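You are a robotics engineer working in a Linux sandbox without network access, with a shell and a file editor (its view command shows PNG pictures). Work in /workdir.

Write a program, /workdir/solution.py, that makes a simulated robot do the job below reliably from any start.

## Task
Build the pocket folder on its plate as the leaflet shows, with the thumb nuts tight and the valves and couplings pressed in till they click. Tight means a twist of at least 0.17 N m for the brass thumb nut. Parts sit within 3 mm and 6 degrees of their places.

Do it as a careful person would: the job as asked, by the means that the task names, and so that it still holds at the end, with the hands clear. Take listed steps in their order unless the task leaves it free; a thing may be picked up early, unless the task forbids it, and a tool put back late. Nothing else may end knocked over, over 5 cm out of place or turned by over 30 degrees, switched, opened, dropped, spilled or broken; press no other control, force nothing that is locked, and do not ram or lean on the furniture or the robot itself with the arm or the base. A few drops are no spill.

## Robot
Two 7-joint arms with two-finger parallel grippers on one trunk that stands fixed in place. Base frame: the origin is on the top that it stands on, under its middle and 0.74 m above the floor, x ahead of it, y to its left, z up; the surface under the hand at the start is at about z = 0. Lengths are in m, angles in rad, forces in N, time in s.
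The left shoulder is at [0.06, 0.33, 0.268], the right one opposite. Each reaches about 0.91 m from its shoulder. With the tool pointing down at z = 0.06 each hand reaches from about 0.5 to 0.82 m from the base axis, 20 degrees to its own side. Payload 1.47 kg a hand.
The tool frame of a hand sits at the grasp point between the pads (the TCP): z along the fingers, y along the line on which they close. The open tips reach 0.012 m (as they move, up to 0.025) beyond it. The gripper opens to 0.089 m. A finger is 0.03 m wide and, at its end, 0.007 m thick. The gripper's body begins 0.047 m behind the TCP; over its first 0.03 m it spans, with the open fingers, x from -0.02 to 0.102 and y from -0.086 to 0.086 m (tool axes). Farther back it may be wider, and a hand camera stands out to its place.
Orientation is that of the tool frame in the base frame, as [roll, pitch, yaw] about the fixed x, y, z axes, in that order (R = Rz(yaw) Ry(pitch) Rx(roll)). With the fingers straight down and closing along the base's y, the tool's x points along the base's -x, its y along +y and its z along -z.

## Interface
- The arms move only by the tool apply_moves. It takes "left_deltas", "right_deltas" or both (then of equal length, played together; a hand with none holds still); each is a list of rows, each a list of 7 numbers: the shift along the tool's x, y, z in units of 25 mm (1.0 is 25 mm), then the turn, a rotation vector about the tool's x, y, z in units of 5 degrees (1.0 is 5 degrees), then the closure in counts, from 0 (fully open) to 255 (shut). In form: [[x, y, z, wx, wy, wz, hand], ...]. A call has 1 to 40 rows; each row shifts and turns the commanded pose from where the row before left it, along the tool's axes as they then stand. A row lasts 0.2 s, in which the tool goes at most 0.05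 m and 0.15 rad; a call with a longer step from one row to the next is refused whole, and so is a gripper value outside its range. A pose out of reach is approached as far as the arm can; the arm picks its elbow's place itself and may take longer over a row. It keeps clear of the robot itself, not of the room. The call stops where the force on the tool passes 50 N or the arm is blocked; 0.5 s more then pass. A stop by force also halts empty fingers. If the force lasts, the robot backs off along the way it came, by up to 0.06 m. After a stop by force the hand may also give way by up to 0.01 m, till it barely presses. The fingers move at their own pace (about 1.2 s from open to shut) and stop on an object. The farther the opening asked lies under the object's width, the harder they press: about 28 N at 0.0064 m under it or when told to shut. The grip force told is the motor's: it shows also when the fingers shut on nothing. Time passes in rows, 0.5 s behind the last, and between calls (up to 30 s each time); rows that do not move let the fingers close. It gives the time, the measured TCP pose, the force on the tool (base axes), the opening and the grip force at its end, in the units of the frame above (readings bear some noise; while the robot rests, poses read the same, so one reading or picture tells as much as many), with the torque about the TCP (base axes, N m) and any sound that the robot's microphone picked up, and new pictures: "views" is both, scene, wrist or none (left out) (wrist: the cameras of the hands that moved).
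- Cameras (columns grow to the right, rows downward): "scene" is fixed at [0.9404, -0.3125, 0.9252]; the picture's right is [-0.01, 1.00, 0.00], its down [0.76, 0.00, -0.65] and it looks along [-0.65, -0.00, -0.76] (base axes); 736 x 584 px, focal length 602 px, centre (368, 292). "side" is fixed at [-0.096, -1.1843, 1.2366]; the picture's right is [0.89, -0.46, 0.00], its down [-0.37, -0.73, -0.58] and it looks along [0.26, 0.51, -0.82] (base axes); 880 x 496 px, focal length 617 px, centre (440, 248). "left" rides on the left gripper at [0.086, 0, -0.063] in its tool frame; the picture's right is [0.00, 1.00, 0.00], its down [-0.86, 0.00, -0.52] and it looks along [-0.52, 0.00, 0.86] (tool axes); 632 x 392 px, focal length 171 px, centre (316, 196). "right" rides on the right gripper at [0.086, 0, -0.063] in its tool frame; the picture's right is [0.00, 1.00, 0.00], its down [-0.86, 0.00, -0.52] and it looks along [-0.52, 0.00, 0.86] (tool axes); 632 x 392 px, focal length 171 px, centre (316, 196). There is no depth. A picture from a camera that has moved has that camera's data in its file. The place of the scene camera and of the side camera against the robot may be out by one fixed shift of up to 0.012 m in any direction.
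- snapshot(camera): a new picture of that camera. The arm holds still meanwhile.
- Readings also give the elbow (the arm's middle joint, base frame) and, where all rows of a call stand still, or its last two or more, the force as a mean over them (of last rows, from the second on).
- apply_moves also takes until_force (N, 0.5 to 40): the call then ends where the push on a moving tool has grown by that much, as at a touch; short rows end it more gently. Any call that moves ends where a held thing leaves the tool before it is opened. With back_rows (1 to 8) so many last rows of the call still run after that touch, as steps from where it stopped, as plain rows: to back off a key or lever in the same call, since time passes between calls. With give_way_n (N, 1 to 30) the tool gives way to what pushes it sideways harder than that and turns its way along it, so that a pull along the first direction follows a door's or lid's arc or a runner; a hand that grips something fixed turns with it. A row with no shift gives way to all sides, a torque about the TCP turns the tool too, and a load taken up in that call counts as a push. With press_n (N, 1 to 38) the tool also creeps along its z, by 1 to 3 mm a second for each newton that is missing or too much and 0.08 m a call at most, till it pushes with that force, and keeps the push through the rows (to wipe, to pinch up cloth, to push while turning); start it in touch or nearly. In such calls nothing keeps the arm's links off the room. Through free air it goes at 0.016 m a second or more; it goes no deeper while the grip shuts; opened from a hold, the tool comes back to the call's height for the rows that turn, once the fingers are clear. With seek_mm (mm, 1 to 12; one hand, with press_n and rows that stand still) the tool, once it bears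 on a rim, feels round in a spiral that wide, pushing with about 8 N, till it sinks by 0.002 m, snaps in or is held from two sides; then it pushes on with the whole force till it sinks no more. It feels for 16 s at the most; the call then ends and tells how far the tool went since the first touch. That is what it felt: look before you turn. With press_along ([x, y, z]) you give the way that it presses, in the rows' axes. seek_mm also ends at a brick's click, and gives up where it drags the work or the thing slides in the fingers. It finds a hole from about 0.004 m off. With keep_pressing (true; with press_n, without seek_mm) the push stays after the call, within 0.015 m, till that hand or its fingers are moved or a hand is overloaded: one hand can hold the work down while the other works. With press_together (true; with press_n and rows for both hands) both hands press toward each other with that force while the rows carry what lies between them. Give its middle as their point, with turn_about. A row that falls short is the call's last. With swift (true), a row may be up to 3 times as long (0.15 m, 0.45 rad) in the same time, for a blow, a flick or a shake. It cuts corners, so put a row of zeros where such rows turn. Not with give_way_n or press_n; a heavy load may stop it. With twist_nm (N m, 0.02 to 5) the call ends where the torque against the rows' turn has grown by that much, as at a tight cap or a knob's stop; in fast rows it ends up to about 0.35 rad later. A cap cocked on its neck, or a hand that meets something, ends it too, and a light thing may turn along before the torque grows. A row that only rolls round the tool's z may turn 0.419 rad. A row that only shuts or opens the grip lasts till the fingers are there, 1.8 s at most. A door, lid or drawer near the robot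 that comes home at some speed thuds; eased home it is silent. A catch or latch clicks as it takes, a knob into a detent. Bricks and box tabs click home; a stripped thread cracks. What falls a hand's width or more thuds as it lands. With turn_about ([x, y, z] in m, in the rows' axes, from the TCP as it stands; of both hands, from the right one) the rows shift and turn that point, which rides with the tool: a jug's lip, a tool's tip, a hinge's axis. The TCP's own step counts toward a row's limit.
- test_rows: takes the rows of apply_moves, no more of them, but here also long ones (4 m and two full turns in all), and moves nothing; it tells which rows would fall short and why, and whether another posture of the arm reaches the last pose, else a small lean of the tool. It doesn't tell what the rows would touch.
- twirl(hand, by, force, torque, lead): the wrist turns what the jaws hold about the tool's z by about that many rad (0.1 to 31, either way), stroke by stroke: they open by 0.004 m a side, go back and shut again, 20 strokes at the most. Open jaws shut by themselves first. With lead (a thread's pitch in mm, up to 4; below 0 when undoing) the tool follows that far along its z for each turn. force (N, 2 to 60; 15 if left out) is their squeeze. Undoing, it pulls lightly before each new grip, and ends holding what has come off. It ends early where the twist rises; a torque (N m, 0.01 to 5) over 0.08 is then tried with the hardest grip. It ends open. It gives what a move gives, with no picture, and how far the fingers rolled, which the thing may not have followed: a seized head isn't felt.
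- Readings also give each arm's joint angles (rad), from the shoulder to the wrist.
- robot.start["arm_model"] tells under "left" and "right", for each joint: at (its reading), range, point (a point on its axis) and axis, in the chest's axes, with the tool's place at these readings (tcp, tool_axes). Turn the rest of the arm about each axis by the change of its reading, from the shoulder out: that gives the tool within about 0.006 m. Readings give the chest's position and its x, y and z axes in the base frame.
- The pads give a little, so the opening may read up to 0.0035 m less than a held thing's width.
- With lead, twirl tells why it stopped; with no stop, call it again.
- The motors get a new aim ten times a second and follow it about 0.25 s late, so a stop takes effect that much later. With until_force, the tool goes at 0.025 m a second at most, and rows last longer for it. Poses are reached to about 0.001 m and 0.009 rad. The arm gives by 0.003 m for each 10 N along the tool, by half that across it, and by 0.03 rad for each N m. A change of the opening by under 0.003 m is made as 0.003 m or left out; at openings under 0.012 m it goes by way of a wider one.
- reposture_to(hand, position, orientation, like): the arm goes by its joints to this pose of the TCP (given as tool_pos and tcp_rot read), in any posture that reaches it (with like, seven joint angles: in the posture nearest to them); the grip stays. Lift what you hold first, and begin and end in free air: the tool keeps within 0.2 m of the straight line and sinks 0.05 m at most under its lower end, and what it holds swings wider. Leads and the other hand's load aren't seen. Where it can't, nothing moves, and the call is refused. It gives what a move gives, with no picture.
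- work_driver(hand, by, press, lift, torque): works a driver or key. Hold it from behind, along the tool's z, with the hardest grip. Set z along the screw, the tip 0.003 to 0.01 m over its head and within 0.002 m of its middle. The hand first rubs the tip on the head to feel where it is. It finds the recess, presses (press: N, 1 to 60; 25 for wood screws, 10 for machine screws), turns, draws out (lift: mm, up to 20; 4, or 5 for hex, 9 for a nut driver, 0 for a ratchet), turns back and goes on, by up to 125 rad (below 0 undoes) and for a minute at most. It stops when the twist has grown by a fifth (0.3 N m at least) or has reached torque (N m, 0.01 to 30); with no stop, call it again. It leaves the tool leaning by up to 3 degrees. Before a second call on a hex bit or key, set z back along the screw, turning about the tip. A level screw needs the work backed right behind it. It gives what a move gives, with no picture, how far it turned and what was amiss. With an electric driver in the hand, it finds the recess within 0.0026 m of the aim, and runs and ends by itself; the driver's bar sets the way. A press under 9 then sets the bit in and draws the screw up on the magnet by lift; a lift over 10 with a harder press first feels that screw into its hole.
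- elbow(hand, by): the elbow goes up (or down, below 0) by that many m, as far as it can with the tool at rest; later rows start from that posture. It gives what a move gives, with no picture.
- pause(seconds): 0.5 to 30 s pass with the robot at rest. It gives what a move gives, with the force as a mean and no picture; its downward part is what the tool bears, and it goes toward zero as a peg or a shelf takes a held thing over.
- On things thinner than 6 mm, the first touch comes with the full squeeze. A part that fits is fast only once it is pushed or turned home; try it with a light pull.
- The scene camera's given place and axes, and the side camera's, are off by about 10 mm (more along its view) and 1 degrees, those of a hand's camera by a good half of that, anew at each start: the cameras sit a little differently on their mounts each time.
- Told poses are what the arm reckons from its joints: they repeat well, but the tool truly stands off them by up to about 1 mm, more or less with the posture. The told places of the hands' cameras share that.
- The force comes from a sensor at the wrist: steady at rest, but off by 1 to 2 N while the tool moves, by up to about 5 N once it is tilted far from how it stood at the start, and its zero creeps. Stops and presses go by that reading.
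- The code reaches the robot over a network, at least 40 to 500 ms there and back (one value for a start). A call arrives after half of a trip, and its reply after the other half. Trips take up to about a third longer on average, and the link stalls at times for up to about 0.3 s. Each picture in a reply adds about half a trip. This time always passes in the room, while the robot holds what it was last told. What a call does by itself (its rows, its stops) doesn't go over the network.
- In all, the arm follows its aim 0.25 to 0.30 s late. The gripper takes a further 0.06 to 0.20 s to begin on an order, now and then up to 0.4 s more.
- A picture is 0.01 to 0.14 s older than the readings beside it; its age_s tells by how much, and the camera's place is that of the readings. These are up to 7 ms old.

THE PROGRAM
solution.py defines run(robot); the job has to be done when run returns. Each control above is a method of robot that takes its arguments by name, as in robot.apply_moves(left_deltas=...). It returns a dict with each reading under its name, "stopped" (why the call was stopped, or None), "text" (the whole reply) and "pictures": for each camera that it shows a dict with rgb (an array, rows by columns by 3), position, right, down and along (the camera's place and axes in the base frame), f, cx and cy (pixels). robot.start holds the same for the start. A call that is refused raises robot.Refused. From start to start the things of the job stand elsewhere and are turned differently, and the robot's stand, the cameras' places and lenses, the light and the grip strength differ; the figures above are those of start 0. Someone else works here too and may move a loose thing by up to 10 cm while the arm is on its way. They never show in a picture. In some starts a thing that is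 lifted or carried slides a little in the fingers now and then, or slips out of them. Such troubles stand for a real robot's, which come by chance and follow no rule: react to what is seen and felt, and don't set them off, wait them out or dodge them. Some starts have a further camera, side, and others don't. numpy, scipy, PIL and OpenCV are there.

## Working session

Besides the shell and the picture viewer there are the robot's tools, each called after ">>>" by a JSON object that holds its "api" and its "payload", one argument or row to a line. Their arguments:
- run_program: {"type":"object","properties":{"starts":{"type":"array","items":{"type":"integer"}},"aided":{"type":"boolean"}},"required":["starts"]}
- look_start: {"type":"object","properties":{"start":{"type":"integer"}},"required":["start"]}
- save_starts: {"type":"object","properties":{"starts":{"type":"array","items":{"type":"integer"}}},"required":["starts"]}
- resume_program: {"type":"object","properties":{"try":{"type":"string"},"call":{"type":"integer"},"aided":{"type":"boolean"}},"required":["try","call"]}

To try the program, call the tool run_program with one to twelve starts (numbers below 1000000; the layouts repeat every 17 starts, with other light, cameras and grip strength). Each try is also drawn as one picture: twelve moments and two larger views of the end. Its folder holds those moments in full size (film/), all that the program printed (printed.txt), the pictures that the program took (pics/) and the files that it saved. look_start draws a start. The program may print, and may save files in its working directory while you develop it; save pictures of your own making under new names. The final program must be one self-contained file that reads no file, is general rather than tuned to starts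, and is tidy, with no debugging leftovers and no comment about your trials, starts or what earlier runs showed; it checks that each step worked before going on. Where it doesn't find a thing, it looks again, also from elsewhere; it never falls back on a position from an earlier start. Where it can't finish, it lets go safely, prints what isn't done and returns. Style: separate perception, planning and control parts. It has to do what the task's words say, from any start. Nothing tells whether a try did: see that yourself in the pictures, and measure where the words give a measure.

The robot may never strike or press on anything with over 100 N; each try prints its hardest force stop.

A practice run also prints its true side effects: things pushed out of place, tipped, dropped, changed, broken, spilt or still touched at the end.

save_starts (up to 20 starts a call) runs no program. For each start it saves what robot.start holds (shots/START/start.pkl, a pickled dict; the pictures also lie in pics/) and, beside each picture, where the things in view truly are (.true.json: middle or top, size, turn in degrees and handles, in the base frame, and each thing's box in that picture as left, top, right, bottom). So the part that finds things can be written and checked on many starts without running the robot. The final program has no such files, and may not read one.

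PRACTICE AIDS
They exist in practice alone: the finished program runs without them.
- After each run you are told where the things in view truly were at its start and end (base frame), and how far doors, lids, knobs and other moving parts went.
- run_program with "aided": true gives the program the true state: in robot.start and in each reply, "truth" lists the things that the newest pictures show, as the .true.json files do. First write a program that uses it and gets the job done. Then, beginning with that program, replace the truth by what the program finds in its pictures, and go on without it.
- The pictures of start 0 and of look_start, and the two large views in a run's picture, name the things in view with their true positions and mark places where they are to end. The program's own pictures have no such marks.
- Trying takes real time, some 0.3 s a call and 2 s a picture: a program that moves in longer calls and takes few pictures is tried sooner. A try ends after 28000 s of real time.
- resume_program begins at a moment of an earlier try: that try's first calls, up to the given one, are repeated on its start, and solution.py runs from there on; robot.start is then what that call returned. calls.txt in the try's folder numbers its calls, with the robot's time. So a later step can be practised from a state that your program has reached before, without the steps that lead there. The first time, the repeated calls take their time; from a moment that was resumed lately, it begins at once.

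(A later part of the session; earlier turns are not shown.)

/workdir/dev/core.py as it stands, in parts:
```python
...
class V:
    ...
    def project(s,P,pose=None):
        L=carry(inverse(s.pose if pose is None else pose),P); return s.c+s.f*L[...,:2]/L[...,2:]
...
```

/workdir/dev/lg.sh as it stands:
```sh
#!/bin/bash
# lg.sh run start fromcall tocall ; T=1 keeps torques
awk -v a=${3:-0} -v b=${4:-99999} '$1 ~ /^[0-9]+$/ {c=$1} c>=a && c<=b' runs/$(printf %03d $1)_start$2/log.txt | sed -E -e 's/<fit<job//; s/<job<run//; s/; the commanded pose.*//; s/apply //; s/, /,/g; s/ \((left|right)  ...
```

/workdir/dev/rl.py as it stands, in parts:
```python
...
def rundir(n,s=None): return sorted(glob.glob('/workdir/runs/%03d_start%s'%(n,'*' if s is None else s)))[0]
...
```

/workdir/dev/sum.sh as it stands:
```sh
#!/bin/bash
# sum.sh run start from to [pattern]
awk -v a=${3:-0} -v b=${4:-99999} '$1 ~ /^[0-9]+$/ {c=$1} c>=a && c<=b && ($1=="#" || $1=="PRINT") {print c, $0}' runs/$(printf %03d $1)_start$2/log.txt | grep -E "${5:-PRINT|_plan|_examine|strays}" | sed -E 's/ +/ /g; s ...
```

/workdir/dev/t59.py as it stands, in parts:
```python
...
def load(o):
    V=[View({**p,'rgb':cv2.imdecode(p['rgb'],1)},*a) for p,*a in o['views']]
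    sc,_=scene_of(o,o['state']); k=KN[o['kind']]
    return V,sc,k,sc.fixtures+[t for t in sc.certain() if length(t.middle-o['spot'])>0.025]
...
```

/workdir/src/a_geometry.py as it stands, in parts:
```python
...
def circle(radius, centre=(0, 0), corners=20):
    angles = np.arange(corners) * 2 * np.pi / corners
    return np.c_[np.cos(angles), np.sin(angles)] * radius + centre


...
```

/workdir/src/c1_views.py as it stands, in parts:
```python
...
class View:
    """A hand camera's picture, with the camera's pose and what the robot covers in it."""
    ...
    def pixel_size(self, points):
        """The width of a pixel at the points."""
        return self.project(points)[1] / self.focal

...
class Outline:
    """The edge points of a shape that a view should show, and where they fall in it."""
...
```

>>> {"api": "run_program", "payload": {
  "starts": [119,120,121,122,123,124,125,126]
}}

```text
start 119: the program ran to its end; ended at 3989 s after 1886 calls; force stops 0; side effects: none; picture: runs/042_start119/film.png
truly, at the start (base frame, m): pocket template middle [0.391, 0.017, 0.013], turned 21.0 degrees; long folding bar middle [0.064, -0.148, 0.014], turned -103.0 degrees; air cylinder middle [0.233, -0.559, 0.015], turned -174.0 degrees; short folding bar middle [0.255, 0.103, 0.014], turned -95.0 degrees; air cylinder middle [0.117, -0.537, 0.015], turned -94.0 degrees; short folding bar middle [0.119, 0.012, 0.014], turned 76.0 degrees; air cylinder middle [0.337, -0.756, 0.015], turned -90.0 degrees; long folding bar middle [0.225, -0.017, 0.014], turned 122.0 degrees; air cylinder middle [0.123, -0.838, 0.015], turned 15.0 degrees; air manifold middle [0.428, 0.191, 0.011], turned 0.0 degrees; brass thumb nut middle [0.114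, -0.406, 0.007], turned 101.0 degrees; throttle valve middle [0.524, -0.49, 0.007], turned 128.0 degrees; brass thumb nut middle [0.419, -0.721, 0.007], turned 70.0 degrees; throttle valve middle [0.132, -0.627, 0.007], turned -134.0 degrees; brass thumb nut middle [0.31, -0.632, 0.007], turned 118.0 degrees; throttle valve middle [0.152, -0.763, 0.007], turned -122.0 degrees
truly, at the end (base frame, m): pocket template middle [0.275, 0.008, 0.013], turned -129.0 degrees; long folding bar middle [0.358, -0.381, 0.028], turned 177.0 degrees; air cylinder middle [0.239, -0.356, 0.029], turned 117.0 degrees; short folding bar middle [0.274, -0.262, 0.028], turned 63.0 degrees; air cylinder middle [0.357, -0.419, 0.029], turned 177.0 degrees; short folding bar middle [0.274, -0.339, 0.028], turned 117.0 degrees; air cylinder middle [0.356, -0.18, 0.029], turned 3.0 degrees; long folding bar middle [0.358, -0.219, 0.028], turned 3.0 degrees; air cylinder middle [0.24, -0.244, 0.029], turned 63.0 degrees; air manifold middle [0.45, -0.301, 0.025], turned -90.0 degrees; brass thumb nut middle [0.354, -0.45, 0.051], turned 13.0 degrees; throttle valve middle [0.357, -0.417, 0.051], turned -161.0 degrees; brass thumb nut middle [0.212, -0.231, 0.051], turned 6.0 degrees; throttle valve middle [0.356, -0.182, 0.051], turned -42.0 degrees; brass thumb nut middle [0.354, -0.15, 0.051], turned 139.0 degrees; throttle valve middle [0.241, -0.354, 0.051], turned -27.0 degrees
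[176] short bar: INJ [ 0.34 -0.33]
[364] cylinder: INJ [ 0.35 -0.35]
[385] cylinder: the right hand met something on its way
[642] thumb nut: INJ [ 0.3 -0.3]
[794] thumb nut: it has slid too far in the fingers
[807] it has been laid down and must be looked at anew
[1078] thumb nut: INJ [ 0.31 -0.33]
[1113] thumb nut: it has been laid down and must be looked at anew
[1530] valve: INJ [ 0.36 -0.37]
[1626] manifold: INJ [ 0.33 -0.29]
[1674] red coupling: it has been laid down and must be looked at anew
[1776] green coupling: INJ [ 0.38 -0.35]
[1862] fitted 20, clock 3989 cpu 370 real 3723 views 297

start 120: the program ran to its end; ended at 2997 s after 1491 calls; force stops 0; side effects: none; picture: runs/042_start120/film.png
truly, at the start (base frame, m): pocket template middle [0.371, -0.019, 0.013], turned 40.0 degrees; long folding bar middle [0.197, -0.022, 0.014], turned 137.0 degrees; air cylinder middle [0.183, -0.839, 0.015], turned 16.0 degrees; short folding bar middle [0.165, 0.079, 0.014], turned -20.0 degrees; air cylinder middle [0.353, -0.802, 0.015], turned 101.0 degrees; short folding bar middle [0.108, -0.221, 0.014], turned -40.0 degrees; air cylinder middle [0.143, -0.464, 0.015], turned 81.0 degrees; long folding bar middle [0.441, 0.239, 0.014], turned -95.0 degrees; air cylinder middle [0.539, -0.723, 0.015], turned 77.0 degrees; air manifold middle [0.319, 0.148, 0.011], turned 39.0 degrees; brass thumb nut middle [0.518, -0.478, 0.007], turned 23.0 degrees; throttle valve middle [0.145, -0.616, 0.007], turned -56.0 degrees; brass thumb nut middle [0.233, -0.53, 0.007], turned -47.0 degrees; throttle valve middle [0.328, -0.588, 0.007], turned 69.0 degrees; brass thumb nut middle [0.215, -0.638, 0.007], turned 49.0 degrees; throttle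 valve middle [0.548, -0.609, 0.007], turned -46.0 degrees
truly, at the end (base frame, m): pocket template middle [0.344, -0.301, 0.027], turned -90.0 degrees; long folding bar middle [0.358, -0.219, 0.028], turned 3.0 degrees; air cylinder middle [0.24, -0.355, 0.029], turned 117.0 degrees; short folding bar middle [0.274, -0.262, 0.028], turned 63.0 degrees; air cylinder middle [0.357, -0.181, 0.029], turned 3.0 degrees; short folding bar middle [0.273, -0.338, 0.028], turned 116.0 degrees; air cylinder middle [0.356, -0.419, 0.029], turned 177.0 degrees; long folding bar middle [0.358, -0.381, 0.028], turned 177.0 degrees; air cylinder middle [0.24, -0.245, 0.029], turned 63.0 degrees; air manifold middle [0.449, -0.3, 0.025], turned -90.0 degrees; brass thumb nut middle [0.354, -0.15, 0.051], turned -10.0 degrees; throttle valve middle [0.356, -0.184, 0.052], turned -50.0 degrees; brass thumb nut middle [0.212, -0.231, 0.051], turned -22.0 degrees; throttle valve middle [0.242, -0.354, 0.051], turned -92.0 degrees; brass thumb nut middle [0.212, -0.369, 0.051], turned 94.0 degrees; throttle valve middle [0.356, -0.416, 0.051], turned 16.0 degrees
[215] cylinder: INJ [ 0.37 -0.3 ]
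[231] cylinder: it lies otherwise than it seemed
[251] cylinder: the cylinder slipped out of the fingers
[285] cylinder: it has been laid down and must be looked at anew
[384] cylinder: INJ [ 0.3  -0.31]
[623] thumb nut: INJ [ 0.3  -0.29]
[779] thumb nut: INJ [ 0.3  -0.34]
[971] valve: INJ [ 0.33 -0.25]
[1011] valve: the valve slipped out of the fingers
[1139] manifold: the manifold slipped out of the fingers
[1172] manifold: it has been laid down and must be looked at anew
[1266] green coupling: the green coupling slipped out of the fingers
[1317] green coupling: INJ [ 0.38 -0.33]
[1477] fitted 20, clock 2997 cpu 251 real 2893 views 190

start 121: the program ran to its end; ended at 3931 s after 2071 calls; force stops 0; side effects: none; picture: runs/042_start121/film.png
truly, at the start (base frame, m): pocket template middle [0.642, 0.349, 0.013], turned -8.0 degrees; long folding bar middle [0.487, 0.434, 0.014], turned -86.0 degrees; air cylinder middle [0.179, 0.319, 0.015], turned 140.0 degrees; short folding bar middle [0.585, 0.479, 0.014], turned -152.0 degrees; air cylinder middle [0.154, 0.078, 0.015], turned 43.0 degrees; short folding bar middle [0.239, 0.469, 0.014], turned 40.0 degrees; air cylinder middle [-0.169, 0.029, 0.015], turned -132.0 degrees; long folding bar middle [0.316, 0.587, 0.014], turned -119.0 degrees; air cylinder middle [0.002, 0.167, 0.015], turned -125.0 degrees; air manifold middle [0.524, 0.614, 0.011], turned -38.0 degrees; brass thumb nut middle [0.051, -0.067, 0.007], turned -167.0 degrees; throttle valve middle [0.147, -0.002, 0.007], turned -68.0 degrees; brass thumb nut middle [0.117, -0.034, 0.007], turned -145.0 degrees; throttle valve middle [-0.037, -0.105, 0.007], turned -128.0 degrees; brass thumb nut middle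 [0.098, 0.251, 0.007], turned -43.0 degrees; throttle valve middle [0.207, 0.006, 0.007], turned -25.0 degrees
truly, at the end (base frame, m): pocket template middle [0.385, 0.18, 0.027], turned -135.0 degrees; long folding bar middle [0.452, 0.228, 0.028], turned -42.0 degrees; air cylinder middle [0.309, 0.088, 0.029], turned 132.0 degrees; short folding bar middle [0.362, 0.257, 0.028], turned 16.0 degrees; air cylinder middle [0.477, 0.257, 0.029], turned -42.0 degrees; short folding bar middle [0.308, 0.204, 0.028], turned 72.0 degrees; air cylinder middle [0.271, 0.216, 0.029], turned 72.0 degrees; long folding bar middle [0.338, 0.113, 0.028], turned 132.0 degrees; air cylinder middle [0.35, 0.293, 0.029], turned 18.0 degrees; air manifold middle [0.459, 0.107, 0.025], turned -136.0 degrees; brass thumb nut middle [0.243, 0.225, 0.051], turned -161.0 degrees; throttle valve middle [0.351, 0.291, 0.051], turned -115.0 degrees; brass thumb nut middle [0.34, 0.323, 0.051], turned -100.0 degrees; throttle valve middle [0.311, 0.09, 0.051], turned 78.0 degrees; brass thumb nut middle [0.286, 0.068, 0.051], turned -170.0 degrees; throttle valve middle [0.475, 0.255, 0.051], turned -130.0 degrees
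[220] short bar: INJ [0.32 0.13]
[299] short bar: INJ [0.3  0.25]
[400] cylinder: INJ [0.41 0.2 ]
[448] cylinder: it has been laid down and must be looked at anew
[483] cylinder: the right arm found no way
[520] cylinder: INJ [0.32 0.22]
[544] cylinder: the cylinder slipped out of the fingers
[618] thumb nut: INJ [0.4  0.28]
[649] thumb nut: it has been laid down and must be looked at anew
[994] thumb nut: the left hand met something on its way
[1006] thumb nut: the left hand fell short of its goal
[1019] thumb nut: the left hand fell short of its goal
[1186] valve: INJ [0.33 0.2 ]
[1271] valve: it has been laid down and must be looked at anew
[1534] valve: the valve slipped out of the fingers
[1606] valve: INJ [0.37 0.3 ]
[1735] valve: the left arm found no way
[1782] valve: INJ [0.39 0.21]
[1944] green coupling: it has been laid down and must be looked at anew
[1970] green coupling: INJ [0.38 0.22]
[2055] fitted 20, clock 3931 cpu 535 real 3860 views 278

start 122: the program ran to its end; ended at 3047 s after 1672 calls; force stops 0; side effects: none; picture: runs/042_start122/film.png
truly, at the start (base frame, m): pocket template middle [0.564, 0.542, 0.013], turned 70.0 degrees; long folding bar middle [0.029, 0.591, 0.014], turned -89.0 degrees; air cylinder middle [0.207, -0.118, 0.015], turned -65.0 degrees; short folding bar middle [0.225, 0.597, 0.014], turned -107.0 degrees; air cylinder middle [0.253, -0.289, 0.015], turned -13.0 degrees; short folding bar middle [0.003, 0.432, 0.014], turned -132.0 degrees; air cylinder middle [0.403, -0.308, 0.015], turned 141.0 degrees; long folding bar middle [0.384, 0.512, 0.014], turned -20.0 degrees; air cylinder middle [0.568, -0.088, 0.015], turned 95.0 degrees; air manifold middle [0.328, 0.692, 0.011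], turned -161.0 degrees; brass thumb nut middle [0.196, -0.236, 0.007], turned 167.0 degrees; throttle valve middle [0.354, -0.213, 0.007], turned -57.0 degrees; brass thumb nut middle [0.183, -0.041, 0.007], turned -113.0 degrees; throttle valve middle [0.439, -0.015, 0.007], turned -6.0 degrees; brass thumb nut middle [0.086, 0.028, 0.007], turned 16.0 degrees; throttle valve middle [0.297, -0.204, 0.007], turned 145.0 degrees
truly, at the end (base frame, m): pocket template middle [0.345, 0.201, 0.027], turned -90.0 degrees; long folding bar middle [0.358, 0.119, 0.028], turned 177.0 degrees; air cylinder middle [0.356, 0.32, 0.029], turned 3.0 degrees; short folding bar middle [0.274, 0.239, 0.028], turned 64.0 degrees; air cylinder middle [0.356, 0.081, 0.029], turned 177.0 degrees; short folding bar middle [0.274, 0.162, 0.028], turned 116.0 degrees; air cylinder middle [0.24, 0.256, 0.029], turned 63.0 degrees; long folding bar middle [0.358, 0.282, 0.028], turned 3.0 degrees; air cylinder middle [0.239, 0.145, 0.029], turned 116.0 degrees; air manifold middle [0.449, 0.2, 0.025], turned -90.0 degrees; brass thumb nut middle [0.212, 0.131, 0.051], turned 7.0 degrees; throttle valve middle [0.356, 0.318, 0.051], turned -92.0 degrees; brass thumb nut middle [0.354, 0.35, 0.051], turned -170.0 degrees; throttle valve middle [0.554, 0.17, 0.007], turned -8.0 degrees; brass thumb nut middle [0.354, 0.05, 0.051], turned 109.0 degrees; throttle valve middle [0.242, 0.255, 0.051], turned -163.0 degrees
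[107] template: the template slipped out of the fingers
[157] long bar: INJ [0.41 0.17]
[230] long bar: INJ [0.24 0.14]
[276] long bar: it has been laid down and must be looked at anew
[336] short bar: it has slid too far in the fingers
[445] cylinder: INJ [0.34 0.2 ]
[523] cylinder: it doesn't go into its place
[546] cylinder: the cylinder slipped out of the fingers
[577] cylinder: it has been laid down and must be looked at anew
[620] thumb nut: INJ [0.39 0.23]
[743] thumb nut: INJ [0.33 0.25]
[1132] valve: the valve slipped out of the fingers
[1223] valve: it doesn't stand in its hole
[1392] valve: INJ [0.4  0.17]
[1479] STOP v3 no valve was found that can be taken
[1657] fitted 19, clock 3047 cpu 343 real 3058 views 214

start 123: the program ran to its end; ended at 5008 s after 2962 calls; force stops 0; side effects: none; picture: runs/042_start123/film.png
truly, at the start (base frame, m): pocket template middle [0.448, 0.593, 0.013], turned -159.0 degrees; long folding bar middle [0.094, 0.476, 0.014], turned -98.0 degrees; air cylinder middle [0.215, -0.061, 0.015], turned 91.0 degrees; short folding bar middle [0.099, 0.652, 0.014], turned -27.0 degrees; air cylinder middle [0.501, 0.212, 0.015], turned -94.0 degrees; short folding bar middle [0.312, 0.802, 0.014], turned -173.0 degrees; air cylinder middle [0.278, 0.089, 0.015], turned 120.0 degrees; long folding bar middle [0.214, 0.71, 0.014], turned -95.0 degrees; air cylinder middle [0.474, -0.178, 0.015], turned -170.0 degrees; air manifold middle [0.472, 0.791, 0.011], turned -99.0 degrees; brass thumb nut middle [0.088, -0.115, 0.007], turned 16.0 degrees; throttle valve middle [0.609, 0.031, 0.007], turned -74.0 degrees; brass thumb nut middle [0.131, 0.166, 0.007], turned -114.0 degrees; throttle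 valve middle [0.518, 0.159, 0.007], turned -167.0 degrees; brass thumb nut middle [0.176, -0.229, 0.007], turned 152.0 degrees; throttle valve middle [0.155, 0.024, 0.007], turned -110.0 degrees
truly, at the end (base frame, m): pocket template middle [0.343, 0.3, 0.027], turned -90.0 degrees; long folding bar middle [0.358, 0.219, 0.028], turned 177.0 degrees; air cylinder middle [0.355, 0.447, 0.029], turned 2.0 degrees; short folding bar middle [0.274, 0.262, 0.028], turned 116.0 degrees; air cylinder middle [0.24, 0.355, 0.029], turned 64.0 degrees; short folding bar middle [0.275, 0.338, 0.028], turned 63.0 degrees; air cylinder middle [0.239, 0.244, 0.029], turned 116.0 degrees; long folding bar middle [0.359, 0.38, 0.028], turned 3.0 degrees; air cylinder middle [0.356, 0.18, 0.029], turned 177.0 degrees; air manifold middle [0.449, 0.299, 0.025], turned -90.0 degrees; brass thumb nut middle [0.212, 0.231, 0.051], turned 117.0 degrees; throttle valve middle [0.241, 0.245, 0.051], turned -82.0 degrees; brass thumb nut middle [0.354, 0.45, 0.051], turned -119.0 degrees; throttle valve middle [0.356, 0.182, 0.052], turned 87.0 degrees; brass thumb nut middle [0.354, 0.15, 0.051], turned -88.0 degrees; throttle valve middle [0.243, 0.354, 0.052], turned 10.0 degrees
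[163] long bar: INJ [0.44 0.34]
[186] long bar: the long bar slipped out of the fingers
[271] short bar: the short bar slipped out of the fingers
[316] cylinder: INJ [0.26 0.36]
[397] cylinder: the cylinder slipped out of the fingers
[476] thumb nut: INJ [0.31 0.34]
[505] thumb nut: the thumb nut slipped out of the fingers
[638] thumb nut: INJ [0.32 0.36]
[661] thumb nut: the fingers shut to 25.6 mm, not 23.5 mm
[680] thumb nut: the fingers shut to 26.0 mm, not 23.5 mm
[794] thumb nut: the thumb nut slipped out of the fingers
[843] thumb nut: the thumb nut slipped out of the fingers
[875] thumb nut: it has been laid down and must be looked at anew
[903] thumb nut: it has been laid down and must be looked at anew
[947] thumb nut: INJ [0.3  0.24]
[978] thumb nut: it has been laid down and must be looked at anew
[995] thumb nut: the thumb nut slipped out of the fingers
[1391] valve: it doesn't stand in its hole
[1437] valve: it doesn't stand in its hole
[1514] valve: it doesn't stand in its hole
[1530] valve: it doesn't lie where it was seen
[1563] valve: it doesn't lie where it was seen
[1616] valve: it doesn't stand in its hole
[1641] valve: it is held the wrong way round
[1651] it has been laid down and must be looked at anew
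[1773] valve: it doesn't go into its place
[1796] valve: the valve slipped out of the fingers
[1932] valve: it doesn't stand in its hole
[1964] valve: it is held the wrong way round
[1992] valve: it is held the wrong way round
[2004] STOP v0 a valve could not be fitted
[2023] valve: INJ [0.29 0.28]
[2231] valve: it doesn't lie where it was seen
[2256] valve: the valve slipped out of the fingers
[2415] valve: INJ [0.38 0.21]
[2483] valve: the valve slipped out of the fingers
[2550] valve: INJ [0.39 0.33]
[2758] red coupling: INJ [0.38 0.32]
[2868] green coupling: it doesn't lie where it was seen
[2938] fitted 19, clock 5008 cpu 548 real 4770 views 451

start 124: the program ran to its end; ended at 3992 s after 1981 calls; force stops 0; side effects: none; picture: runs/042_start124/film.png
truly, at the start (base frame, m): pocket template middle [0.439, 0.036, 0.013], turned 27.0 degrees; long folding bar middle [0.091, -0.041, 0.014], turned 102.0 degrees; air cylinder middle [0.133, -0.67, 0.015], turned 22.0 degrees; short folding bar middle [0.264, 0.02, 0.014], turned 105.0 degrees; air cylinder middle [0.322, -0.57, 0.015], turned -120.0 degrees; short folding bar middle [0.102, 0.078, 0.014], turned -23.0 degrees; air cylinder middle [0.323, -0.716, 0.015], turned 162.0 degrees; long folding bar middle [0.267, 0.095, 0.014], turned 172.0 degrees; air cylinder middle [0.228, -0.85, 0.015], turned 92.0 degrees; air manifold middle [0.376, 0.204, 0.011], turned -178.0 degrees; brass thumb nut middle [0.086, -0.418, 0.007], turned -32.0 degrees; throttle valve middle [0.526, -0.586, 0.007], turned 172.0 degrees; brass thumb nut middle [0.119, -0.54, 0.007], turned -118.0 degrees; throttle valve middle [0.246, -0.781, 0.007], turned 165.0 degrees; brass thumb nut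 middle [0.15, -0.468, 0.007], turned -161.0 degrees; throttle valve middle [0.411, -0.505, 0.007], turned -117.0 degrees
truly, at the end (base frame, m): pocket template middle [0.344, -0.301, 0.027], turned -90.0 degrees; long folding bar middle [0.357, -0.381, 0.028], turned 177.0 degrees; air cylinder middle [0.355, -0.419, 0.029], turned 177.0 degrees; short folding bar middle [0.274, -0.261, 0.028], turned 63.0 degrees; air cylinder middle [0.355, -0.181, 0.029], turned 3.0 degrees; short folding bar middle [0.274, -0.338, 0.028], turned 116.0 degrees; air cylinder middle [0.24, -0.244, 0.029], turned 63.0 degrees; long folding bar middle [0.357, -0.219, 0.028], turned 3.0 degrees; air cylinder middle [0.24, -0.354, 0.029], turned 117.0 degrees; air manifold middle [0.449, -0.3, 0.025], turned -90.0 degrees; brass thumb nut middle [0.212, -0.231, 0.051], turned 36.0 degrees; throttle valve middle [0.242, -0.245, 0.051], turned -37.0 degrees; brass thumb nut middle [0.354, -0.45, 0.051], turned 136.0 degrees; throttle valve middle [0.356, -0.183, 0.051], turned 144.0 degrees; brass thumb nut middle [0.212, -0.369, 0.051], turned -88.0 degrees; throttle valve middle [0.356, -0.417, 0.051], turned 158.0 degrees
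[464] thumb nut: the right hand fell short of its goal
[631] thumb nut: INJ [ 0.3  -0.27]
[853] valve: INJ [ 0.38 -0.33]
[996] valve: it has been laid down and must be looked at anew
[1021] valve: INJ [ 0.37 -0.33]
[1040] no view: the right arm found no way
[1040] no view: the right arm found no way
[1098] valve: it doesn't lie where it was seen
[1290] valve: INJ [ 0.31 -0.22]
[1616] manifold: INJ [ 0.39 -0.27]
[1684] red coupling: INJ [ 0.32 -0.19]
[1783] green coupling: INJ [ 0.37 -0.28]
[1950] fitted 20, clock 3991 cpu 437 real 3768 views 254

start 125: the program ran to its end; ended at 3894 s after 2085 calls; force stops 2, the hardest at 64 N; side effects: none; picture: runs/042_start125/film.png
truly, at the start (base frame, m): pocket template middle [0.359, 0.603, 0.013], turned 155.0 degrees; long folding bar middle [0.096, 0.576, 0.014], turned -76.0 degrees; air cylinder middle [0.308, 0.025, 0.015], turned -128.0 degrees; short folding bar middle [0.206, 0.592, 0.014], turned 160.0 degrees; air cylinder middle [0.041, -0.157, 0.015], turned 66.0 degrees; short folding bar middle [0.124, 0.781, 0.014], turned 0.0 degrees; air cylinder middle [0.29, -0.204, 0.015], turned -69.0 degrees; long folding bar middle [0.18, 0.686, 0.014], turned 157.0 degrees; air cylinder middle [0.544, -0.181, 0.015], turned -122.0 degrees; air manifold middle [0.315, 0.819, 0.011], turned -147.0 degrees; brass thumb nut middle [0.24, -0.105, 0.007], turned 140.0 degrees; throttle valve middle [0.52, 0.274, 0.007], turned -171.0 degrees; brass thumb nut middle [0.124, 0.015, 0.007], turned -6.0 degrees; throttle valve middle [0.57, -0.017, 0.007], turned 153.0 degrees; brass thumb nut middle [0.346, -0.083, 0.007], turned -76.0 degrees; throttle valve middle [0.511, 0.035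, 0.007], turned -27.0 degrees
truly, at the end (base frame, m): pocket template middle [0.345, 0.3, 0.027], turned -90.0 degrees; long folding bar middle [0.358, 0.219, 0.028], turned 177.0 degrees; air cylinder middle [0.355, 0.42, 0.029], turned 3.0 degrees; short folding bar middle [0.273, 0.263, 0.028], turned 117.0 degrees; air cylinder middle [0.356, 0.181, 0.029], turned 178.0 degrees; short folding bar middle [0.273, 0.338, 0.028], turned 63.0 degrees; air cylinder middle [0.239, 0.355, 0.029], turned 64.0 degrees; long folding bar middle [0.357, 0.381, 0.028], turned 3.0 degrees; air cylinder middle [0.239, 0.246, 0.029], turned 117.0 degrees; air manifold middle [0.449, 0.301, 0.025], turned -90.0 degrees; brass thumb nut middle [0.354, 0.45, 0.051], turned -135.0 degrees; throttle valve middle [0.241, 0.247, 0.051], turned -45.0 degrees; brass thumb nut middle [0.212, 0.231, 0.051], turned -70.0 degrees; throttle valve middle [0.356, 0.184, 0.051], turned 162.0 degrees; brass thumb nut middle [0.354, 0.15, 0.051], turned 178.0 degrees; throttle valve middle [0.241, 0.354, 0.051], turned -18.0 degrees
[311] cylinder: INJ [0.25 0.23]
[342] cylinder: it has been laid down and must be looked at anew
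[371] cylinder: it has been laid down and must be looked at anew
[513] thumb nut: INJ [0.34 0.32]
[1182] thumb nut: INJ [0.34 0.27]
[1412] valve: INJ [0.4  0.27]
[1574] valve: INJ [0.32 0.35]
[1611] valve: it lies otherwise than it seemed
[1748] valve: INJ [0.26 0.24]
[1885] manifold: INJ [0.33 0.34]
[2073] fitted 20, clock 3894 cpu 429 real 3682 views 322

start 126: the program ran to its end; ended at 4328 s after 2157 calls; force stops 1, the hardest at 50 N; side effects: none; picture: runs/042_start126/film.png
truly, at the start (base frame, m): pocket template middle [0.432, 0.645, 0.013], turned -171.0 degrees; long folding bar middle [0.19, 0.769, 0.014], turned 160.0 degrees; air cylinder middle [0.29, -0.037, 0.015], turned 106.0 degrees; short folding bar middle [0.34, 0.808, 0.014], turned -31.0 degrees; air cylinder middle [0.153, -0.207, 0.015], turned -100.0 degrees; short folding bar middle [0.292, 0.705, 0.014], turned 147.0 degrees; air cylinder middle [0.332, -0.106, 0.015], turned -102.0 degrees; long folding bar middle [0.103, 0.537, 0.014], turned -66.0 degrees; air cylinder middle [0.434, -0.142, 0.015], turned 172.0 degrees; air manifold middle [0.29, 0.589, 0.011], turned 93.0 degrees; brass thumb nut middle [0.136, 0.182, 0.007], turned -65.0 degrees; throttle valve middle [0.075, 0.072, 0.007], turned 96.0 degrees; brass thumb nut middle [0.207, -0.149, 0.007], turned 56.0 degrees; throttle valve middle [0.314, 0.051, 0.007], turned 142.0 degrees; brass thumb nut middle [0.145, -0.093, 0.007], turned 89.0 degrees; throttle valve middle [0.045, 0.2, 0.007], turned 176.0 degrees
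truly, at the end (base frame, m): pocket template middle [0.046, -0.194, 0.013], turned 75.0 degrees; long folding bar middle [0.358, 0.381, 0.028], turned 3.0 degrees; air cylinder middle [0.239, 0.245, 0.029], turned 116.0 degrees; short folding bar middle [0.274, 0.262, 0.028], turned 116.0 degrees; air cylinder middle [0.356, 0.18, 0.029], turned 177.0 degrees; short folding bar middle [0.274, 0.338, 0.028], turned 63.0 degrees; air cylinder middle [0.239, 0.356, 0.029], turned 63.0 degrees; long folding bar middle [0.358, 0.22, 0.028], turned 177.0 degrees; air cylinder middle [0.357, 0.419, 0.029], turned 3.0 degrees; air manifold middle [0.449, 0.3, 0.025], turned -90.0 degrees; brass thumb nut middle [0.354, 0.45, 0.051], turned 86.0 degrees; throttle valve middle [0.241, 0.246, 0.051], turned -79.0 degrees; brass thumb nut middle [0.212, 0.231, 0.051], turned -132.0 degrees; throttle valve middle [0.357, 0.416, 0.051], turned -51.0 degrees; brass thumb nut middle [0.212, 0.369, 0.051], turned 30.0 degrees; throttle valve middle [0.356, 0.183, 0.052], turned 20.0 degrees
[91] template: the template slipped out of the fingers
[324] thumb nut: INJ [0.27 0.36]
[560] thumb nut: the thumb nut slipped out of the fingers
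[598] thumb nut: it has been laid down and must be looked at anew
[623] thumb nut: INJ [0.32 0.31]
[879] thumb nut: INJ [0.32 0.28]
[979] thumb nut: it doesn't go into its place
[989] it has been laid down and must be looked at anew
[1015] thumb nut: the thumb nut slipped out of the fingers
[1264] no view: the right arm was stopped on its way
[1708] valve: INJ [0.4  0.38]
[1724] valve: it lies otherwise than it seemed
[1832] valve: INJ [0.31 0.19]
[2126] fitted 20, clock 4328 cpu 422 real 4151 views 342
```

```bash
cd /workdir; W=150 dev/sum.sh 42 119 640 960 "PRINT|_plan|_examine" | head -30; echo; W=150 dev/sum.sh 42 123 314 445 "PRINT|_plan|_examine|stands|in_hand|confirm" | head -40; echo;  W=150 dev/sum.sh 42 122 1390 1480 "PRINT|_plan|_examine"; grep -h "stopped" runs/042_start12[56]/log.txt | grep -v "twist\|touch\|held thing" | cut -c1-260 | head
```

```text
642 PRINT thumb nut: INJ [.3 -.3]
655 _examine guess [.246 -.351 .051] ev .52 -> ev .18 [.242 -.352 .059] down [1. . -.04] floor 46.0 cpu 1.7
664 _examine guess [.246 -.251 .05] ev .37 -> ev .06 [.241 -.244 .056] down [.83 -. -.56] floor 44.3 cpu 1.7
673 _examine guess [.352 -.408 .048] ev .36 -> ev -.43 [.35 -.401 .027] down [1. -. -.] floor 14.0 cpu 1.8
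685 _examine guess [.288 -.292 .028] ev .64 -> ev .44 [.287 -.297 .031] down [.78 . .62] floor 16.4 cpu 1.7
694 _examine guess [.295 -.297 .024] ev .64 -> ev .49 [.289 -.294 .029] down [1. . .07] floor 16.1 cpu 1.8
714 _examine guess [.252 -.249 .028] ev .48 -> ev -.04 [.261 -.25 .03] down [.99 -. -.14] floor 17.3 cpu 1.7
723 _examine guess [.281 -.327 .021] ev .63 -> ev .09 [.282 -.318 .04] down [.95 -. -.32] floor 27.2 cpu 1.8
732 _examine guess [.362 -.222 .05] ev .52 -> ev .34 [.358 -.218 .031] down [.16 -. .99] floor 21.8 cpu 1.8
744 _examine guess [.364 -.265 .029] ev .57 -> ev .18 [.366 -.248 .025] down [.8 -. -.6] floor 13.2 cpu 1.8
764 _examine guess [.361 -.417 .049] ev .47 -> ev .01 [.356 -.416 .053] down [.88 . -.48] floor 40.8 cpu 1.8
773 _examine guess [.356 -.307 .022] ev .45 -> ev .90 [.352 -.3 .029] down [.19 -. -.98] floor 21.0 cpu 1.7
773 _plan thumb nut right c7.8 tilt-6 op12 at [.352 -.3 .029]
794 PRINT thumb nut: it has slid too far in the fingers
807 PRINT it has been laid down and must be looked at anew
816 _examine guess [.28 . .007] ev .00 -> ev .55 [.281 .003 .02] down [.37 -. .93] floor 8.6 cpu 1.5
828 _examine guess [.346 -.184 .024] ev .65 -> None cpu 1.3
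837 _examine guess [.463 -.126 .008] ev .45 -> ev -.04 [.458 -.125 .027] down [1. -. .01] floor 14.1 cpu 1.5
850 _examine guess [.267 .059 .013] ev .35 -> ev .36 [.278 .061 .012] down [1. -. -.] floor -.0 cpu 1.7
862 _examine guess [.287 -.006 .007] ev .64 -> ev .54 [.282 .002 .015] down [.2 -. -.98] floor 7.1 cpu 1.5
862 _examine guess [.139 .428 .017] ev .55 -> None
887 _examine guess [.285 .003 .016] ev .41 -> ev .58 [.281 .002 .016] down [.1 . -1.] floor 7.9 cpu 1.8
896 _examine guess [.311 .02 .013] ev .37 -> ev .16 [.319 .021 .04] down [.85 . -.52] floor 27.4 cpu 1.5
908 _examine guess [.362 -.194 .073] ev .48 -> ev .03 [.361 -.211 .034] down [.93 . -.36] floor 21.5 cpu 1.8
932 _examine guess [-.038 .568 .011] ev .50 -> None
932 _examine guess [-.037 .493 .01] ev .47 -> None
944 _examine guess [.285 -.244 .025] ev .44 -> ev .02 [.288 -.248 .026] down [.93 . -.37] floor 13.6 cpu 1.8
953 _examine guess [.214 -.016 .011] ev .38 -> ev .39 [.222 -.014 .008] down [.86 -. -.51] floor -4.0 cpu 1.5

316 PRINT cylinder: INJ [.26 .36]
328 _examine guess [.333 .337 .032] ev .80 -> ev .91 [.332 .368 .037] down [-.16 -.02 -.99] floor 14.6 cpu 11.4
328 _plan cylinder left c2.3 tilt9 op12 at [.332 .368 .037]
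332 confirm True ev .56 sup 535 [.3325 .3667 .037]
340 measure_in_hand ev .52 (was .29) moved [1.1 -.1 1.3 .1 1.1 -.1]
352 stands_at cylinder True
352 _plan cylinder left c6.5 tilt0 op12 at [.501 .21 .015]
357 confirm True ev .81 sup 933 [.5016 .2107 .0146] cpu 1.4
374 measure_in_hand ev .78 (was .79) moved [-.1 -. -.2 -. -.1 .2]
383 stands_at cylinder True
383 _plan cylinder right c3.0 tilt15 op12 at [.278 .089 .015]
393 confirm True ev .83 sup 828 [.2785 .0895 .0146] cpu 2.2
397 PRINT cylinder: the cylinder slipped out of the fingers
415 _examine guess [.291 .089 .015] ev .87 -> ev .93 [.29 .089 .015] down [-. -. -1.] floor -.3 cpu 11.3
415 _plan cylinder right c3.1 tilt15 op12 at [.29 .089 .015]
423 confirm True ev .84 sup 753 [.2908 .0901 .0149] cpu 2.1
431 measure_in_hand ev .81 (was .82) moved [-. . . -. -.1 .]
437 stands_at cylinder True
437 _plan cylinder right c0.9 tilt-0 op12 at [.474 -.177 .015]
441 confirm True ev .83 sup 297 [.4744 -.178 .0148] cpu 1.0

1392 PRINT valve: INJ [.4 .17]
1405 _examine guess [-.222 .812 .007] ev .43 -> ev .07 [-.21 .816 .011] down [.67 -. -.74] floor -2.5 cpu 1.5
1405 _examine guess [.092 -.27 .007] ev .36 -> None
1405 _examine guess [.653 -.036 .007] ev .49 -> None
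1405 _examine guess [.604 -.034 .007] ev .54 -> None
1415 _examine guess [.355 .094 .059] ev .22 -> ev .27 [.357 .086 .055] down [.63 . -.77] floor 40.0 cpu 1.6
1424 _examine guess [.275 .262 .02] ev .23 -> ev .31 [.274 .259 .024] down [1. -. -.] floor 17.0 cpu 1.5
1437 _examine guess [.554 .169 .007] ev .63 -> ev .52 [.554 .17 .007] down [1. . .] floor -.0 cpu 1.6
1448 _examine guess [.554 .17 .007] ev .52 -> ev .49 [.554 .17 .007] down [1. . .] floor -.1 cpu 1.6
1458 _examine guess [.554 .17 .007] ev .49 -> ev .48 [.554 .17 .007] down [1. -. .] floor -.1 cpu 1.6
1468 _examine guess [.554 .17 .007] ev .48 -> ev .51 [.554 .17 .007] down [1. -. .] floor -.0 cpu 1.5
1479 _examine guess [.554 .17 .007] ev .51 -> ev .50 [.554 .17 .007] down [1. . .] floor .0 cpu 1.5
1479 PRINT STOP v3 no valve was found that can be taken
1479 _plan manifold left c0.5 tilt-0 op12 at [.329 .693 .011]
490 951s l apply roll<_turn_till_tight<tighten [353.7 450.1  72.7] F [0.5, 0.0, 0.5] T [-0.05, -0.02, -0.06] w 0.023 stopped in row 4 (left hand): the torque grew by the amount asked; the commanded pose is now the measured one q [-0.436, -0.211, 0.051, 2.782, 
494 957s l apply roll<_turn_till_tight<tighten [353.6 450.6  72.6] F [-0.4, 0.0, 0.2] T [0.02, -0.02, 0.08] w 0.0238 stopped in row 4 (left hand): the torque grew by the amount asked; the commanded pose is now the measured one q [-0.422, -0.209, 0.035, 2.78, 0
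837 1627s l apply roll<_turn_till_tight<tighten [211.4 368.5  72.5] F [0.1, 1.0, 0.5] T [0.03, -0.01, -0.29] w 0.023 stopped in row 11 (left hand): the torque grew by the amount asked; the commanded pose is now the measured one q [0.782, -0.401, -0.784, 2.847,
940 1844s l apply roll<_turn_till_tight<tighten [211.3 231.1  73.1] F [1.2, 0.6, 0.1] T [0.01, 0.0, -0.2] w 0.023 stopped in row 11 (left hand): the torque grew by the amount asked; the commanded pose is now the measured one q [1.571, -0.255, -0.838, 2.74, 2.8
945 1852s l apply roll<_turn_till_tight<tighten [212.9 230.   72.6] F [0.4, -0.1, 0.2] T [0.02, -0.01, 0.05] w 0.0238 stopped in row 2 (left hand): the torque grew by the amount asked; the commanded pose is now the measured one q [1.012, -0.159, -0.377, 2.717,
1368 2680s r apply roll<_turn_till_tight<tighten [354.5 149.4  72.2] F [-1.0, 0.7, 0.0] T [-0.05, 0.19, -0.18] w 0.023 stopped in row 11 (right hand): the torque grew by the amount asked; the commanded pose is now the measured one q [1.112, 0.501, -0.103, 1.83
1372 2687s r apply roll<_turn_till_tight<tighten [354.4 150.2  72.4] F [0.5, -0.1, 0.0] T [-0.08, 0.09, 0.04] w 0.023 stopped in row 3 (right hand): the torque grew by the amount asked; the commanded pose is now the measured one q [0.728, 0.527, 0.33, 1.824, -
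1997 3770s l apply push<_press_home<_plug_in [449.5 320.9  80.6] F [-1.4, -0.3, 5.3] T [0.07, 0.0, 0.02] w 0.0101 stopped in row 2 (left hand): the force on the tool passed its limit at 64 N (the readings are from after the stop); the commanded pose is now the
2069 3886s l apply push<_press_home<_plug_in [447.6 280.6  80.9] F [0.4, -0.2, 0.8] T [0.05, -0.01, 0.02] w 0.0101 stopped in row 2 (left hand): the force on the tool passed its limit at 50 N (the readings are from after the stop); the commanded pose is now th
446 951s l apply roll<_turn_till_tight<tighten [354.  450.8  71.8] F [-1.8, 0.8, -0.1] T [0.01, 0.0, -0.05] w 0.0243 stopped in row 11 (left hand): the torque grew by the amount asked; the commanded pose is now the measured one q [0.974, -1.089, -1.41, 2.663, 
```

```bash
cd /workdir; export OMP_NUM_THREADS=1; cat >> dev/rl.py <<'E'
def rawlog(n,s): return pickle.load(open(rundir(n,s)+'/log.pkl','rb'))
def view_of(L,r):
    p=dict(r['picture']); p['rgb']=cv2.imdecode(p['rgb'],1)
    v=View(p,r['tool'],r['opening'],r['balls'],L['end']['corr'][r['side']]); v.call=r['call']; return v
def crop(v,P,span=0.08,size=150,label='',outlines=()):
    q=v.project(P)[0]; s=size/(span/v.pixel_size(P)); M=np.array([[s,0,size/2-s*(q[0]-0.5)],[0,s,size/2-s*(q[1]-0.5)]])
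    im=cv2.warpAffine(v.colours,M,(size,size),flags=cv2.INTER_CUBIC).clip(0,255).astype(np.uint8)
    for sh,T in outlines:
        for q in Outline(v,sh,T).pixels: cv2.circle(im,tuple(map(int,np.round(M@np.r_[q-0.5,1]))),0 if size<200 else 1,(255,0,0),-1)
    cv2.putText(im,label,(2,12),0,0.45,(0,0,255),1); return im
def sheet(ims,n=9,f='/tmp/m.png'):
    ims=list(ims)
    while len(ims)%n: ims.append(ims[0]*0)
    cv2.imwrite(f,np.vstack([np.hstack(ims[j:j+n]) for j in range(0,len(ims),n)])[...,::-1])
E
cat > dev/t63.py <<'E'
exec(open('/workdir/dev/rl.py').read())
ims=[]
L=rawlog(42,123)
for r in L['views']:
    if 319<r['call']<=352: ims.append(crop(view_of(L,r),np.array([.332,.368,.037] if r['call']<335 else [.355,.43,.05]),0.16,225,str(r['call'])))
ims=ims[:6]
L=rawlog(42,119)
for r in L['views']:
    if 676<r['call']<=694: ims.append(crop(view_of(L,r),np.array([.289,-.294,.029]),0.1,225,str(r['call'])))
sheet(ims,6)
E
python dev/t63.py; grep -n "def stands_at" -B32 -A14 src/c2_things.py; W=200 dev/lg.sh 42 126 1262 1266;  W=220 dev/lg.sh 42 125 1994 1998
```

```text
211-
212-    A picture doesn't tell how far off a small round thing is, so that may only slide along its axis.
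213-    """
214-    small = held.kind.is_round
215-    axes = shift(carry(held.pose, held.kind.centre) * small) @ turn(Y, np.arctan2(*held.pose[[0, 2], 2]))
216-
217-    def refined(start, along, swing):
218-        freedom = np.array([0.1 if small else along, 0.2, along, 0.2, swing, 0.4]) * (MM, MM, MM, DEG, DEG, DEG)
219-        pose = fit([view], held.shape, view.tool @ start, freedom, view.tool @ axes)
220-        swung = length(np.cross(pose[:3, 2], (view.tool @ held.pose)[:3, 2]))
221-        return Outline(view, held.shape, pose).evidence() - 0.4 * swung * small, inverse(view.tool) @ pose
222-
223-    slips = [(0, 0, 0), (0, 4, 0), (0, -4, 0), (0, 8, 0), (0, 0, 12), (0, 0, -12), (4, 0, 0), (-4, 0, 0)]
224-    starts = [axes @ shift((x * MM, 0, z * MM)) @ turn(Y, swing * DEG) @ inverse(axes) @ held.pose
225-              for x, z, swing in slips if not (x and small)]
226-    if held.kind is VALVE:
227-        starts.append(end_over_end(held.kind, held.pose))
228-    evidence, pose = refined(held.pose, 0.4, 0.5)
229-    best, slid = max((refined(start, 3, 8) for start in starts), key=lambda pair: pair[0])
230-    if best > evidence + 0.06:
231-        evidence, pose = best, slid
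232-    if held.kind in COUPLINGS and groove(view, held.kind, view.tool @ pose) < -CLEAR_GROOVE:
233-        pose = end_over_end(held.kind, pose)
234-    return evidence, pose
235-
236-
237-def measure_seated(view, body, others):
238-    """The pose of a body that sits on its pins, where it has a little play."""
239-    play = np.array([0.7 * MM, 0.7 * MM, 0.1 * MM, 0.05 * DEG, 0.05 * DEG, 0.7 * DEG])
240-    return fit([view], body.shape, body.pose, play, others=others, reaches=(2.5, 1.5))
241-
242-
243:def stands_at(view, thing, others, rivals):
244-    """Whether a view bears out a thing's pose, and not one of the rival poses much better."""
245-    evidences = [Outline(view, thing.shape, measure_seated(view, Body(thing.shape, pose), others),
246-                         others).evidence() for pose in [thing.pose] + rivals]
247-    return evidences[0] > max(0.7 * thing.kind.chance, max(evidences) - 0.06)
1262 snap right look<look_at<search view 237
1262 REFUSED reposture_to travel<look<look_at it found no way there; nothing [ 0.04 -0.235 0.127] [ 2.58 -0.52 -0.98 2.77 -0.2 1.57 -2.75]
1263 2616s r repos travel<look<look_at [ 269.8 -172.1 152.5] F [-0.1,-0.6,-3.9] w 0.0213 q [0.518,-0.021,0.274,2.325,-0.157,1.513,-2.656]
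1264 2619s r repos travel<look<look_at [ 56.3 -217.8 132. ] F [-0.2,-0.8,-0.2] w 0.0148 stopped: the held thing left the tool
PRINT no view: the right arm was stopped on its way
1265 2620s r repos travel<look<look_at [ 40.3 -215.9 183.5] F [-0.2,-0.7,-0.2] w 0.0148 q [2.59,-0.62,-0.916,2.634,-0.166,1.775,-2.681]
1266 2622s r look<look_at<search [ 40.3 -215.9 183.5] F [-0.2,-0.6,0.0] w 0.0148
1994 3766s l push<_press_home<_plug_in [446.9 321.1 80.9] F [7.1,-2.2,19.6] w 0.0101
1995 3767s l push<_press_home<_plug_in [447.4 320.9 80.7] F [-3.4,-0.3,29.8] w 0.0101
1996 3768s l push<_press_home<_plug_in [447.8 320.8 80.6] F [-11.2,1.3,37.9] w 0.0101
1997 3770s l push<_press_home<_plug_in [449.5 320.9 80.6] F [-1.4,-0.3,5.3] w 0.0101 stopped in row 2: the force on the tool passed its limit at 64 N (the readings are from after the stop)
 # push False height -1.2
1998 3771s l set_opening<_press_home<_plug_in [449.4 320.9 80.5] F [0.3,-0.4,0.4] w 0.032
```

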